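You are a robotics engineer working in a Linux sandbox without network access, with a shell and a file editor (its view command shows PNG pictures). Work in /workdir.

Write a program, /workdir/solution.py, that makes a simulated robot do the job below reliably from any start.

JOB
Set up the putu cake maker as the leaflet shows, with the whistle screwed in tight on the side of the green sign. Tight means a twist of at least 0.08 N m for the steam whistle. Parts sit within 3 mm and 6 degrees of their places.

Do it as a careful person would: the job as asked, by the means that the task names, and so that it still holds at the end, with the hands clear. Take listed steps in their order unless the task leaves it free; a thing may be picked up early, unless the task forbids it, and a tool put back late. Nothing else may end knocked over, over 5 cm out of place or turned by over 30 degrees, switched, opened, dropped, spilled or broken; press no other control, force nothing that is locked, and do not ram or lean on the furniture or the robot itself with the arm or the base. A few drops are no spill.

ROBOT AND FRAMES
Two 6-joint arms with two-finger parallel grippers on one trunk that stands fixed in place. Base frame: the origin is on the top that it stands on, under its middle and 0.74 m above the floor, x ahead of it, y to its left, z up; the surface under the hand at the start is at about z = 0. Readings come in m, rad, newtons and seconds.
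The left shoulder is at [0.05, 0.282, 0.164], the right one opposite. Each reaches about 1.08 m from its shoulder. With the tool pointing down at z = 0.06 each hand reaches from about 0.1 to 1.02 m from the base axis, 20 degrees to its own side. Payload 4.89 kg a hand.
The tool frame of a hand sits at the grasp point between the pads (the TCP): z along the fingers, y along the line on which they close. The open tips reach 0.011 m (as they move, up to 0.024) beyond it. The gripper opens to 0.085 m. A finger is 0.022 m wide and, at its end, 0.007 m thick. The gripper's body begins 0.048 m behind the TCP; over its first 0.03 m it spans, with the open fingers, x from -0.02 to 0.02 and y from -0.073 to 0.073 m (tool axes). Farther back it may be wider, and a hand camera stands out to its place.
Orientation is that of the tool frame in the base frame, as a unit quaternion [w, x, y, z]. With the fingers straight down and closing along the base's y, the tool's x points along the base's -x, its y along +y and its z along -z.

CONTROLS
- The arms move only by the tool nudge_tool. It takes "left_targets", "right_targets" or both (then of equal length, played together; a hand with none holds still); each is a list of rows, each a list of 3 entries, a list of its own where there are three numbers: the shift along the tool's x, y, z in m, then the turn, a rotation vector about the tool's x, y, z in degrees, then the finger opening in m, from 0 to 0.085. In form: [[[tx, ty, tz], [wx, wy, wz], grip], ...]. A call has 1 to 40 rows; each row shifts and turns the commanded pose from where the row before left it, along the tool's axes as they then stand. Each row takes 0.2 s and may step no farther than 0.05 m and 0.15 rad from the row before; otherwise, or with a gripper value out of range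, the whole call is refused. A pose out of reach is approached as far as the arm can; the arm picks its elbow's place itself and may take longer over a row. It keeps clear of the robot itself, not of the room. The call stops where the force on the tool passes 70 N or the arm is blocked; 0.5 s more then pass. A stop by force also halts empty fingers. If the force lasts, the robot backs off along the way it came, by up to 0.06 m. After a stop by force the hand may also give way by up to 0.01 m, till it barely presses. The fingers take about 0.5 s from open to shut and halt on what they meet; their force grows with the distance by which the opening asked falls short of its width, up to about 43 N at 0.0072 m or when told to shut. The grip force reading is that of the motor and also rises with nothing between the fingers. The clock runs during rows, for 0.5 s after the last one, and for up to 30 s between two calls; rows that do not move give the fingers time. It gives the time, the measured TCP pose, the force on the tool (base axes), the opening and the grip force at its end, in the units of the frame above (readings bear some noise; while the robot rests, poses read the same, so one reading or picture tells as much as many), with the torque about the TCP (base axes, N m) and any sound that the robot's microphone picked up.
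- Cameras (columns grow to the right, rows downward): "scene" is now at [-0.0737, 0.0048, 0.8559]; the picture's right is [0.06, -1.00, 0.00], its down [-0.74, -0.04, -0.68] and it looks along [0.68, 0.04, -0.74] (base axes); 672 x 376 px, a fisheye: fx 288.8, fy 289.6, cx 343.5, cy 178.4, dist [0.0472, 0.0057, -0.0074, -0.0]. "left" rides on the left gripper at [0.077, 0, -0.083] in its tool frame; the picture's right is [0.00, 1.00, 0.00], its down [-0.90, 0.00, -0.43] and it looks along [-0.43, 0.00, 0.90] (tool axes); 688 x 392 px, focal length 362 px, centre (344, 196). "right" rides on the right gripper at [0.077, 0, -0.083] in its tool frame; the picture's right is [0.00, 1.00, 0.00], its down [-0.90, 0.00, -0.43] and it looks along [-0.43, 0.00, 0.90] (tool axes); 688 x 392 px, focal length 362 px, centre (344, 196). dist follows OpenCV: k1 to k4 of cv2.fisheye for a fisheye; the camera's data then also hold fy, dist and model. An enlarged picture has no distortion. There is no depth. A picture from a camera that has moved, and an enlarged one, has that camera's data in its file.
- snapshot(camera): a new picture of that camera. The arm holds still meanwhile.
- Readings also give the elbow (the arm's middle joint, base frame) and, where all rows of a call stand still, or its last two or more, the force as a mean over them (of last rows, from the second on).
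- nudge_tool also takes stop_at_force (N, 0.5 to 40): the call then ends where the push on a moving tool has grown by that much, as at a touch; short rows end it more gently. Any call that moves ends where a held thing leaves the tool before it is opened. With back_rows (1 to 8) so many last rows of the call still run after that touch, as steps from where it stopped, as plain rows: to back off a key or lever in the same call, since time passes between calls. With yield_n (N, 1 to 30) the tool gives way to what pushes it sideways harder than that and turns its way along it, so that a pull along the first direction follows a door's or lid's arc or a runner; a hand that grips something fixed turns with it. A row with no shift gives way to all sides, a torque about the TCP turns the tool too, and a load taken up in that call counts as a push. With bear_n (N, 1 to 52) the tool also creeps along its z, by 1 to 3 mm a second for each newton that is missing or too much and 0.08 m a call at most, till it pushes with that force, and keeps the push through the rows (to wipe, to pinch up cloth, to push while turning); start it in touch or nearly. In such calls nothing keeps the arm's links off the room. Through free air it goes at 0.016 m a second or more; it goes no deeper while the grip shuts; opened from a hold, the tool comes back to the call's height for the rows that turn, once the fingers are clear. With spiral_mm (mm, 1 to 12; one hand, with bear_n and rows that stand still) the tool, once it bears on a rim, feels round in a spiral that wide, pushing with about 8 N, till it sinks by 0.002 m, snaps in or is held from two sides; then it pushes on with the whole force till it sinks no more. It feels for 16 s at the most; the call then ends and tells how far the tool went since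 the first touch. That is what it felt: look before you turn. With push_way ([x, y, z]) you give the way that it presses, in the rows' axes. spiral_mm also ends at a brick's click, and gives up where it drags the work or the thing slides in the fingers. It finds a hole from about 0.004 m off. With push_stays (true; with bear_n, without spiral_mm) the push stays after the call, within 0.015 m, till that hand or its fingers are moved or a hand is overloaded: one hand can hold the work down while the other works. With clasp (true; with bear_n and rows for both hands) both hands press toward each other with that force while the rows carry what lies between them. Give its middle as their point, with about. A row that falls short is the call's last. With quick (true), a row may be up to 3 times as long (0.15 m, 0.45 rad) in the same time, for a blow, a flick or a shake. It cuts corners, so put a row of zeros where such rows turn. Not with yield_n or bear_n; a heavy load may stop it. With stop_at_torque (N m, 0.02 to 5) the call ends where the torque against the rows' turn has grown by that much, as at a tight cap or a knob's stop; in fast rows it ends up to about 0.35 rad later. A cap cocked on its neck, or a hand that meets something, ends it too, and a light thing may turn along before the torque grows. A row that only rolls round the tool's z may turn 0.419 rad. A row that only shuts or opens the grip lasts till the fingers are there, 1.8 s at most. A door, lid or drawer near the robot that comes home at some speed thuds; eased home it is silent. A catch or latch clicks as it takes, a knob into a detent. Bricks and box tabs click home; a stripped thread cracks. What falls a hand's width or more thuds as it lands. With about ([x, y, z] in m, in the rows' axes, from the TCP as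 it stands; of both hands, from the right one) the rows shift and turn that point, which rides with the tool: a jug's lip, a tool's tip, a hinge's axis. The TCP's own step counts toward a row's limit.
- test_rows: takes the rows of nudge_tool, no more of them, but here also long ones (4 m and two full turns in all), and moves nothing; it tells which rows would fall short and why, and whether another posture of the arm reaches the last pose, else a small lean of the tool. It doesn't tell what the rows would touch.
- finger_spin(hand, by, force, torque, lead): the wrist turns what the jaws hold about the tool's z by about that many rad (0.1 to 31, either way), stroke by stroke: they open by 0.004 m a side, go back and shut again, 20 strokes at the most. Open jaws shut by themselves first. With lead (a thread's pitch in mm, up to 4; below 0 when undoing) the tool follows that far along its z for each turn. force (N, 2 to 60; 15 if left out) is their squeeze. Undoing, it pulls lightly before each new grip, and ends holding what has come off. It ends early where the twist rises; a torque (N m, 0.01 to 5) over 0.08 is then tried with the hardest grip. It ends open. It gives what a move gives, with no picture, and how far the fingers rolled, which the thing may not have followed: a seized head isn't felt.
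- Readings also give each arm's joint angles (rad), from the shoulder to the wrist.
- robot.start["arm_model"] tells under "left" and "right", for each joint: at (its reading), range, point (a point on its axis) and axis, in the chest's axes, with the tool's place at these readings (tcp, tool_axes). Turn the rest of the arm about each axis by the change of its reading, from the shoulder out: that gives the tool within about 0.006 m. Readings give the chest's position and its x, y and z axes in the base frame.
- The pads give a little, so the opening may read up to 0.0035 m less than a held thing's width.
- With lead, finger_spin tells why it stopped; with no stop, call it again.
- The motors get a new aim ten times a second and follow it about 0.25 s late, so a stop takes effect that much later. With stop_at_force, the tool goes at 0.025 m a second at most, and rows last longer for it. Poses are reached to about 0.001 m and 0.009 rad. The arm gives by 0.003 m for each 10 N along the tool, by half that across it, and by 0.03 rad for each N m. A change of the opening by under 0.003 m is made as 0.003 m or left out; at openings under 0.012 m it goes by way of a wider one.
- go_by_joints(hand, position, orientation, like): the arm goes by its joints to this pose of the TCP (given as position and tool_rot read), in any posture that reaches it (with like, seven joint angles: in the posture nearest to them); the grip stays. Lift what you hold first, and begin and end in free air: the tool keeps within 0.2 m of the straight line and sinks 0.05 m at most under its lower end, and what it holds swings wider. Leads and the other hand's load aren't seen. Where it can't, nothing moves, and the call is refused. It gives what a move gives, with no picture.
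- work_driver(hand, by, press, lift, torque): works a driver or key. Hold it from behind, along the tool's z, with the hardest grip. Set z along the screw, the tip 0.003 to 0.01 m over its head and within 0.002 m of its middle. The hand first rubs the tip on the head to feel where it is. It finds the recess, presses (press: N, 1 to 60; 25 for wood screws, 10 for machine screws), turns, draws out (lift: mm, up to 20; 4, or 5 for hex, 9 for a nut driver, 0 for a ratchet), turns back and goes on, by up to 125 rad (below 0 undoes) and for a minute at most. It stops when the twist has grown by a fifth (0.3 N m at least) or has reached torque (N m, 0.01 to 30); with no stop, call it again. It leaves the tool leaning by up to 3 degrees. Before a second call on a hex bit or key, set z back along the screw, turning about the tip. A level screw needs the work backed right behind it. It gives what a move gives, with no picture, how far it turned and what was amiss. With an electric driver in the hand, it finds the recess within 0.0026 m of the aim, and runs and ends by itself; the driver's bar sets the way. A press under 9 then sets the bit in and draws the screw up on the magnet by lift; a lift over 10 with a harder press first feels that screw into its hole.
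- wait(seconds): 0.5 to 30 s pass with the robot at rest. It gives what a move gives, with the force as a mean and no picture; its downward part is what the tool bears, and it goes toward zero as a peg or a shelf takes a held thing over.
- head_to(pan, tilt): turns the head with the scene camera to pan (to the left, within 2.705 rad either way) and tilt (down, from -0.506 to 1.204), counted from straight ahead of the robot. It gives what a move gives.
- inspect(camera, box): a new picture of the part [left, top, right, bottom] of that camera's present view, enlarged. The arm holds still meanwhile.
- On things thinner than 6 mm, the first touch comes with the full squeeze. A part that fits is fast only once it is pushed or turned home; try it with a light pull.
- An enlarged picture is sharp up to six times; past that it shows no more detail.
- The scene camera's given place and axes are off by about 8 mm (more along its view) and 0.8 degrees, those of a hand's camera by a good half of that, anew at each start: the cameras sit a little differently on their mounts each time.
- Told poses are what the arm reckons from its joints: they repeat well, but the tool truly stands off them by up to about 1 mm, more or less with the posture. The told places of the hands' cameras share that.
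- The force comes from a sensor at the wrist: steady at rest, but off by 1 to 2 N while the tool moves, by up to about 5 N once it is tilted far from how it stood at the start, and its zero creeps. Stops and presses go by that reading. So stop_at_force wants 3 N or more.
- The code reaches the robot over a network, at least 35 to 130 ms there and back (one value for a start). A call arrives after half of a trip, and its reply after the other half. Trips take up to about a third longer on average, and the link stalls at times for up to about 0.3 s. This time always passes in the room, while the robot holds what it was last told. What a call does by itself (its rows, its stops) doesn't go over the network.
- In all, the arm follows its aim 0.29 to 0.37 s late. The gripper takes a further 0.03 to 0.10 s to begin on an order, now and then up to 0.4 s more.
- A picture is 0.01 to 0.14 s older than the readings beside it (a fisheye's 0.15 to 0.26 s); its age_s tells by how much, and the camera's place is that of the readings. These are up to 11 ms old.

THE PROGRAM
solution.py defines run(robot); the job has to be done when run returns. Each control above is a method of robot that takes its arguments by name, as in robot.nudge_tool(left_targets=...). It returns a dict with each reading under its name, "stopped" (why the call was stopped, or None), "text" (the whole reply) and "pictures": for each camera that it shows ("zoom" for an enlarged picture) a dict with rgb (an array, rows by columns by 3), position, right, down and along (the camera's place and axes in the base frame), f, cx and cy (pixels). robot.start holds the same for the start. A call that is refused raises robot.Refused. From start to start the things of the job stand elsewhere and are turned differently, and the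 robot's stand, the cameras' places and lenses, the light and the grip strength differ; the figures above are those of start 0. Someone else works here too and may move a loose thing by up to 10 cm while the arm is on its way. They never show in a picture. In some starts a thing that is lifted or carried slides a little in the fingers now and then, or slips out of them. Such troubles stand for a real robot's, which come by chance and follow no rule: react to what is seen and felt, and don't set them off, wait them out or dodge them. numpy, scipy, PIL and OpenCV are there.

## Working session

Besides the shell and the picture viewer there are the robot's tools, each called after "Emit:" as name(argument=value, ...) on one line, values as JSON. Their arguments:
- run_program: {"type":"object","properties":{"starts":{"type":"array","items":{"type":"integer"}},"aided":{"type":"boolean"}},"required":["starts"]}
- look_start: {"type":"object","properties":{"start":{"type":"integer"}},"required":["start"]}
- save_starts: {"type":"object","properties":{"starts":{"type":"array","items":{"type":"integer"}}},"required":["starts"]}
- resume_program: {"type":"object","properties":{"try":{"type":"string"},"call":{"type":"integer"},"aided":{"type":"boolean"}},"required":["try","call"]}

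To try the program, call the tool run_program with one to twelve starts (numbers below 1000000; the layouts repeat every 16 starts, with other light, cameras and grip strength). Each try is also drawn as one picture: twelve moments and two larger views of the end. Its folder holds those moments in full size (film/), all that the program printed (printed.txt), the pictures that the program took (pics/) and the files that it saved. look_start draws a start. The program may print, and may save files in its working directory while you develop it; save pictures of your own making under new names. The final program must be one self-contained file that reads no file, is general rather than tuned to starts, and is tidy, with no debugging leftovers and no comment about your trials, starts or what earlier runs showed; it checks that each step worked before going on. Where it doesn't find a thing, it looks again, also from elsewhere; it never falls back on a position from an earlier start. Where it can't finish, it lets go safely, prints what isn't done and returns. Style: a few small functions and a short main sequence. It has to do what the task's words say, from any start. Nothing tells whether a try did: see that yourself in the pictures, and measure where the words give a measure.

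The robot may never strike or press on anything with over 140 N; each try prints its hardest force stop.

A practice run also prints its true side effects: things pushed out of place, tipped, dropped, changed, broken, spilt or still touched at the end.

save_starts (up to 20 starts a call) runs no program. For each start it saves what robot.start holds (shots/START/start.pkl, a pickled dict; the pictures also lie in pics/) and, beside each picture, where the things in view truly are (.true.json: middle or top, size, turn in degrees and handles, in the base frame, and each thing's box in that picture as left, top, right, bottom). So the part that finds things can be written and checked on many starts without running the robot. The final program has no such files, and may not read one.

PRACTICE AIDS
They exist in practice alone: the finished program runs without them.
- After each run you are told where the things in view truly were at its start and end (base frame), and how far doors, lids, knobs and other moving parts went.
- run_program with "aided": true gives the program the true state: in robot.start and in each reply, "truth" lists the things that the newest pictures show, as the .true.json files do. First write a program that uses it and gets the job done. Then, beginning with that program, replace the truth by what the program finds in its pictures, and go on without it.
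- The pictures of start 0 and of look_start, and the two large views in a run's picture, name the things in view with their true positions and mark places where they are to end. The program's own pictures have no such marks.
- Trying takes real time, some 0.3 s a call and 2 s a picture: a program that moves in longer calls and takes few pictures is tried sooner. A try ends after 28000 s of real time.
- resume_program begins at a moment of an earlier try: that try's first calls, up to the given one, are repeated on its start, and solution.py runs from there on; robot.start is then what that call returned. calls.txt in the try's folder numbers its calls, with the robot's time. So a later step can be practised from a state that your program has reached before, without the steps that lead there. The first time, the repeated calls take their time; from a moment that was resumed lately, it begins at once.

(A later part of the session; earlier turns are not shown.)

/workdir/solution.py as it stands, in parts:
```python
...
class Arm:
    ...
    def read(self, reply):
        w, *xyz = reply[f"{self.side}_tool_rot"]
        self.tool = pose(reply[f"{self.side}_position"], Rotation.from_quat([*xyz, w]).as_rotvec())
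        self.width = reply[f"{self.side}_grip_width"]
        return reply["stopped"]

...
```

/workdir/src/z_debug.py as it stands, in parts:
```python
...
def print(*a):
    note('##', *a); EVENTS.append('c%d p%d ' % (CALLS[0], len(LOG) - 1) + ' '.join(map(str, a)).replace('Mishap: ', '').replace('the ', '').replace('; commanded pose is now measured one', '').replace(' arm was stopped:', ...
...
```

View /workdir/v/chk332.png

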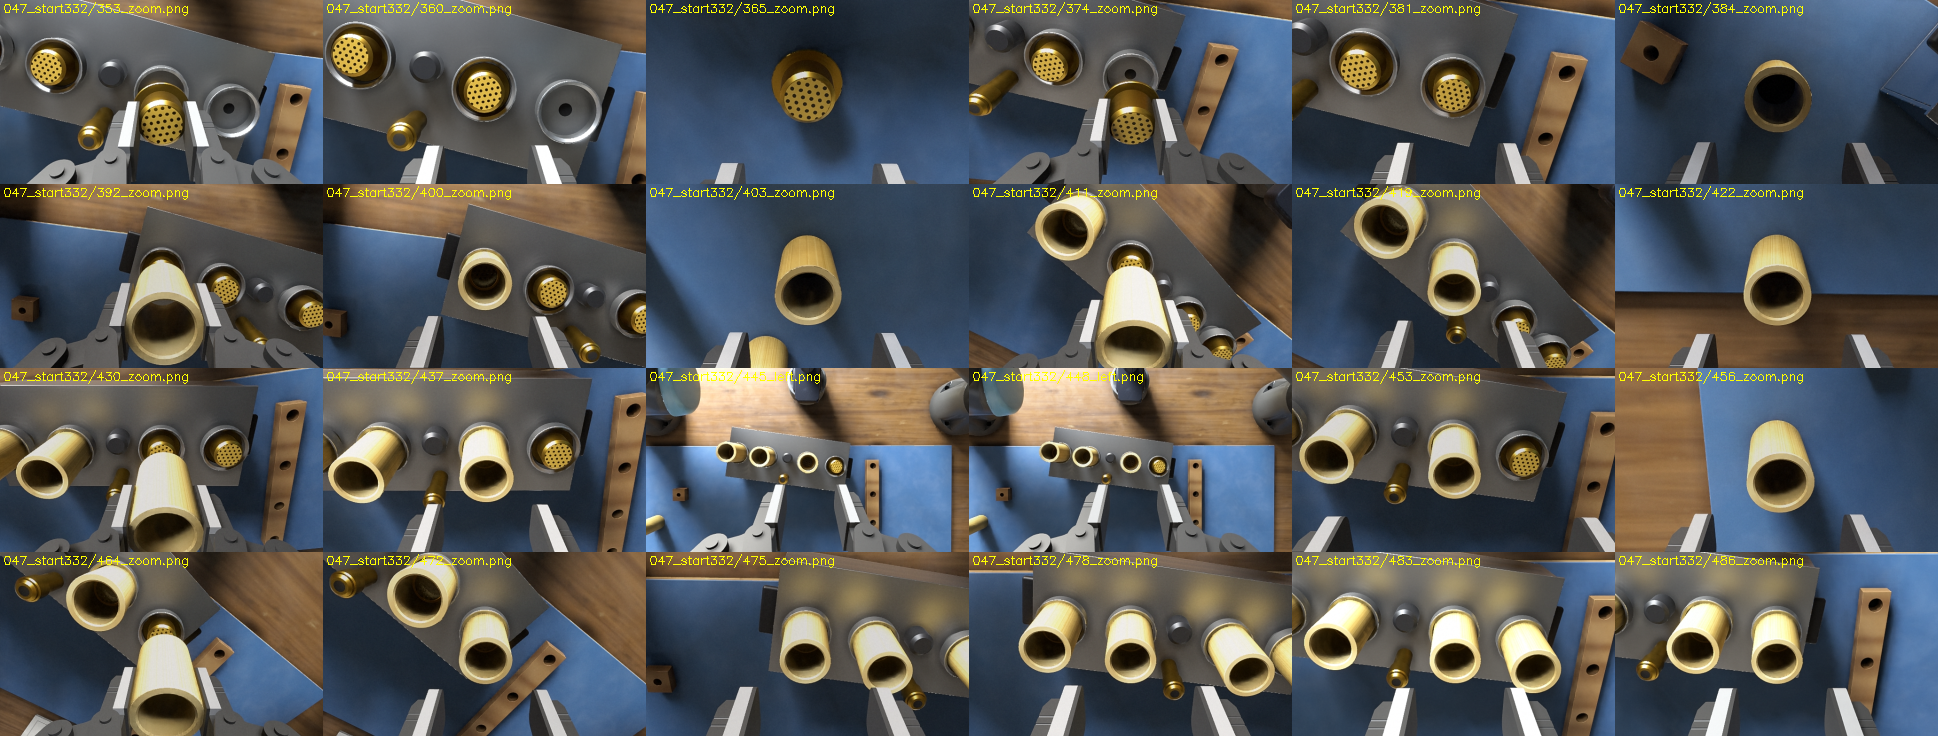

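```bash
cd /workdir; python -c "import ast;ast.parse(open('solution.py').read());print('parses')"; cmp solution.py runs/047_start335/solution.py && echo "same as tried"; grep -nE "open\(|imwrite|imread|pickle|truth" solution.py; cat runs/047_start3*/printed.txt | sort | uniq -c
```

```text
parses
same as tried
      1 Mishap: the fingers missed the mould.
      1 Mishap: the fingers missed the nozzle.
      1 Mishap: the fingers missed the strainer.
      1 Mishap: the mould doesn't sit.
     12 The putu cake maker is set up.
```

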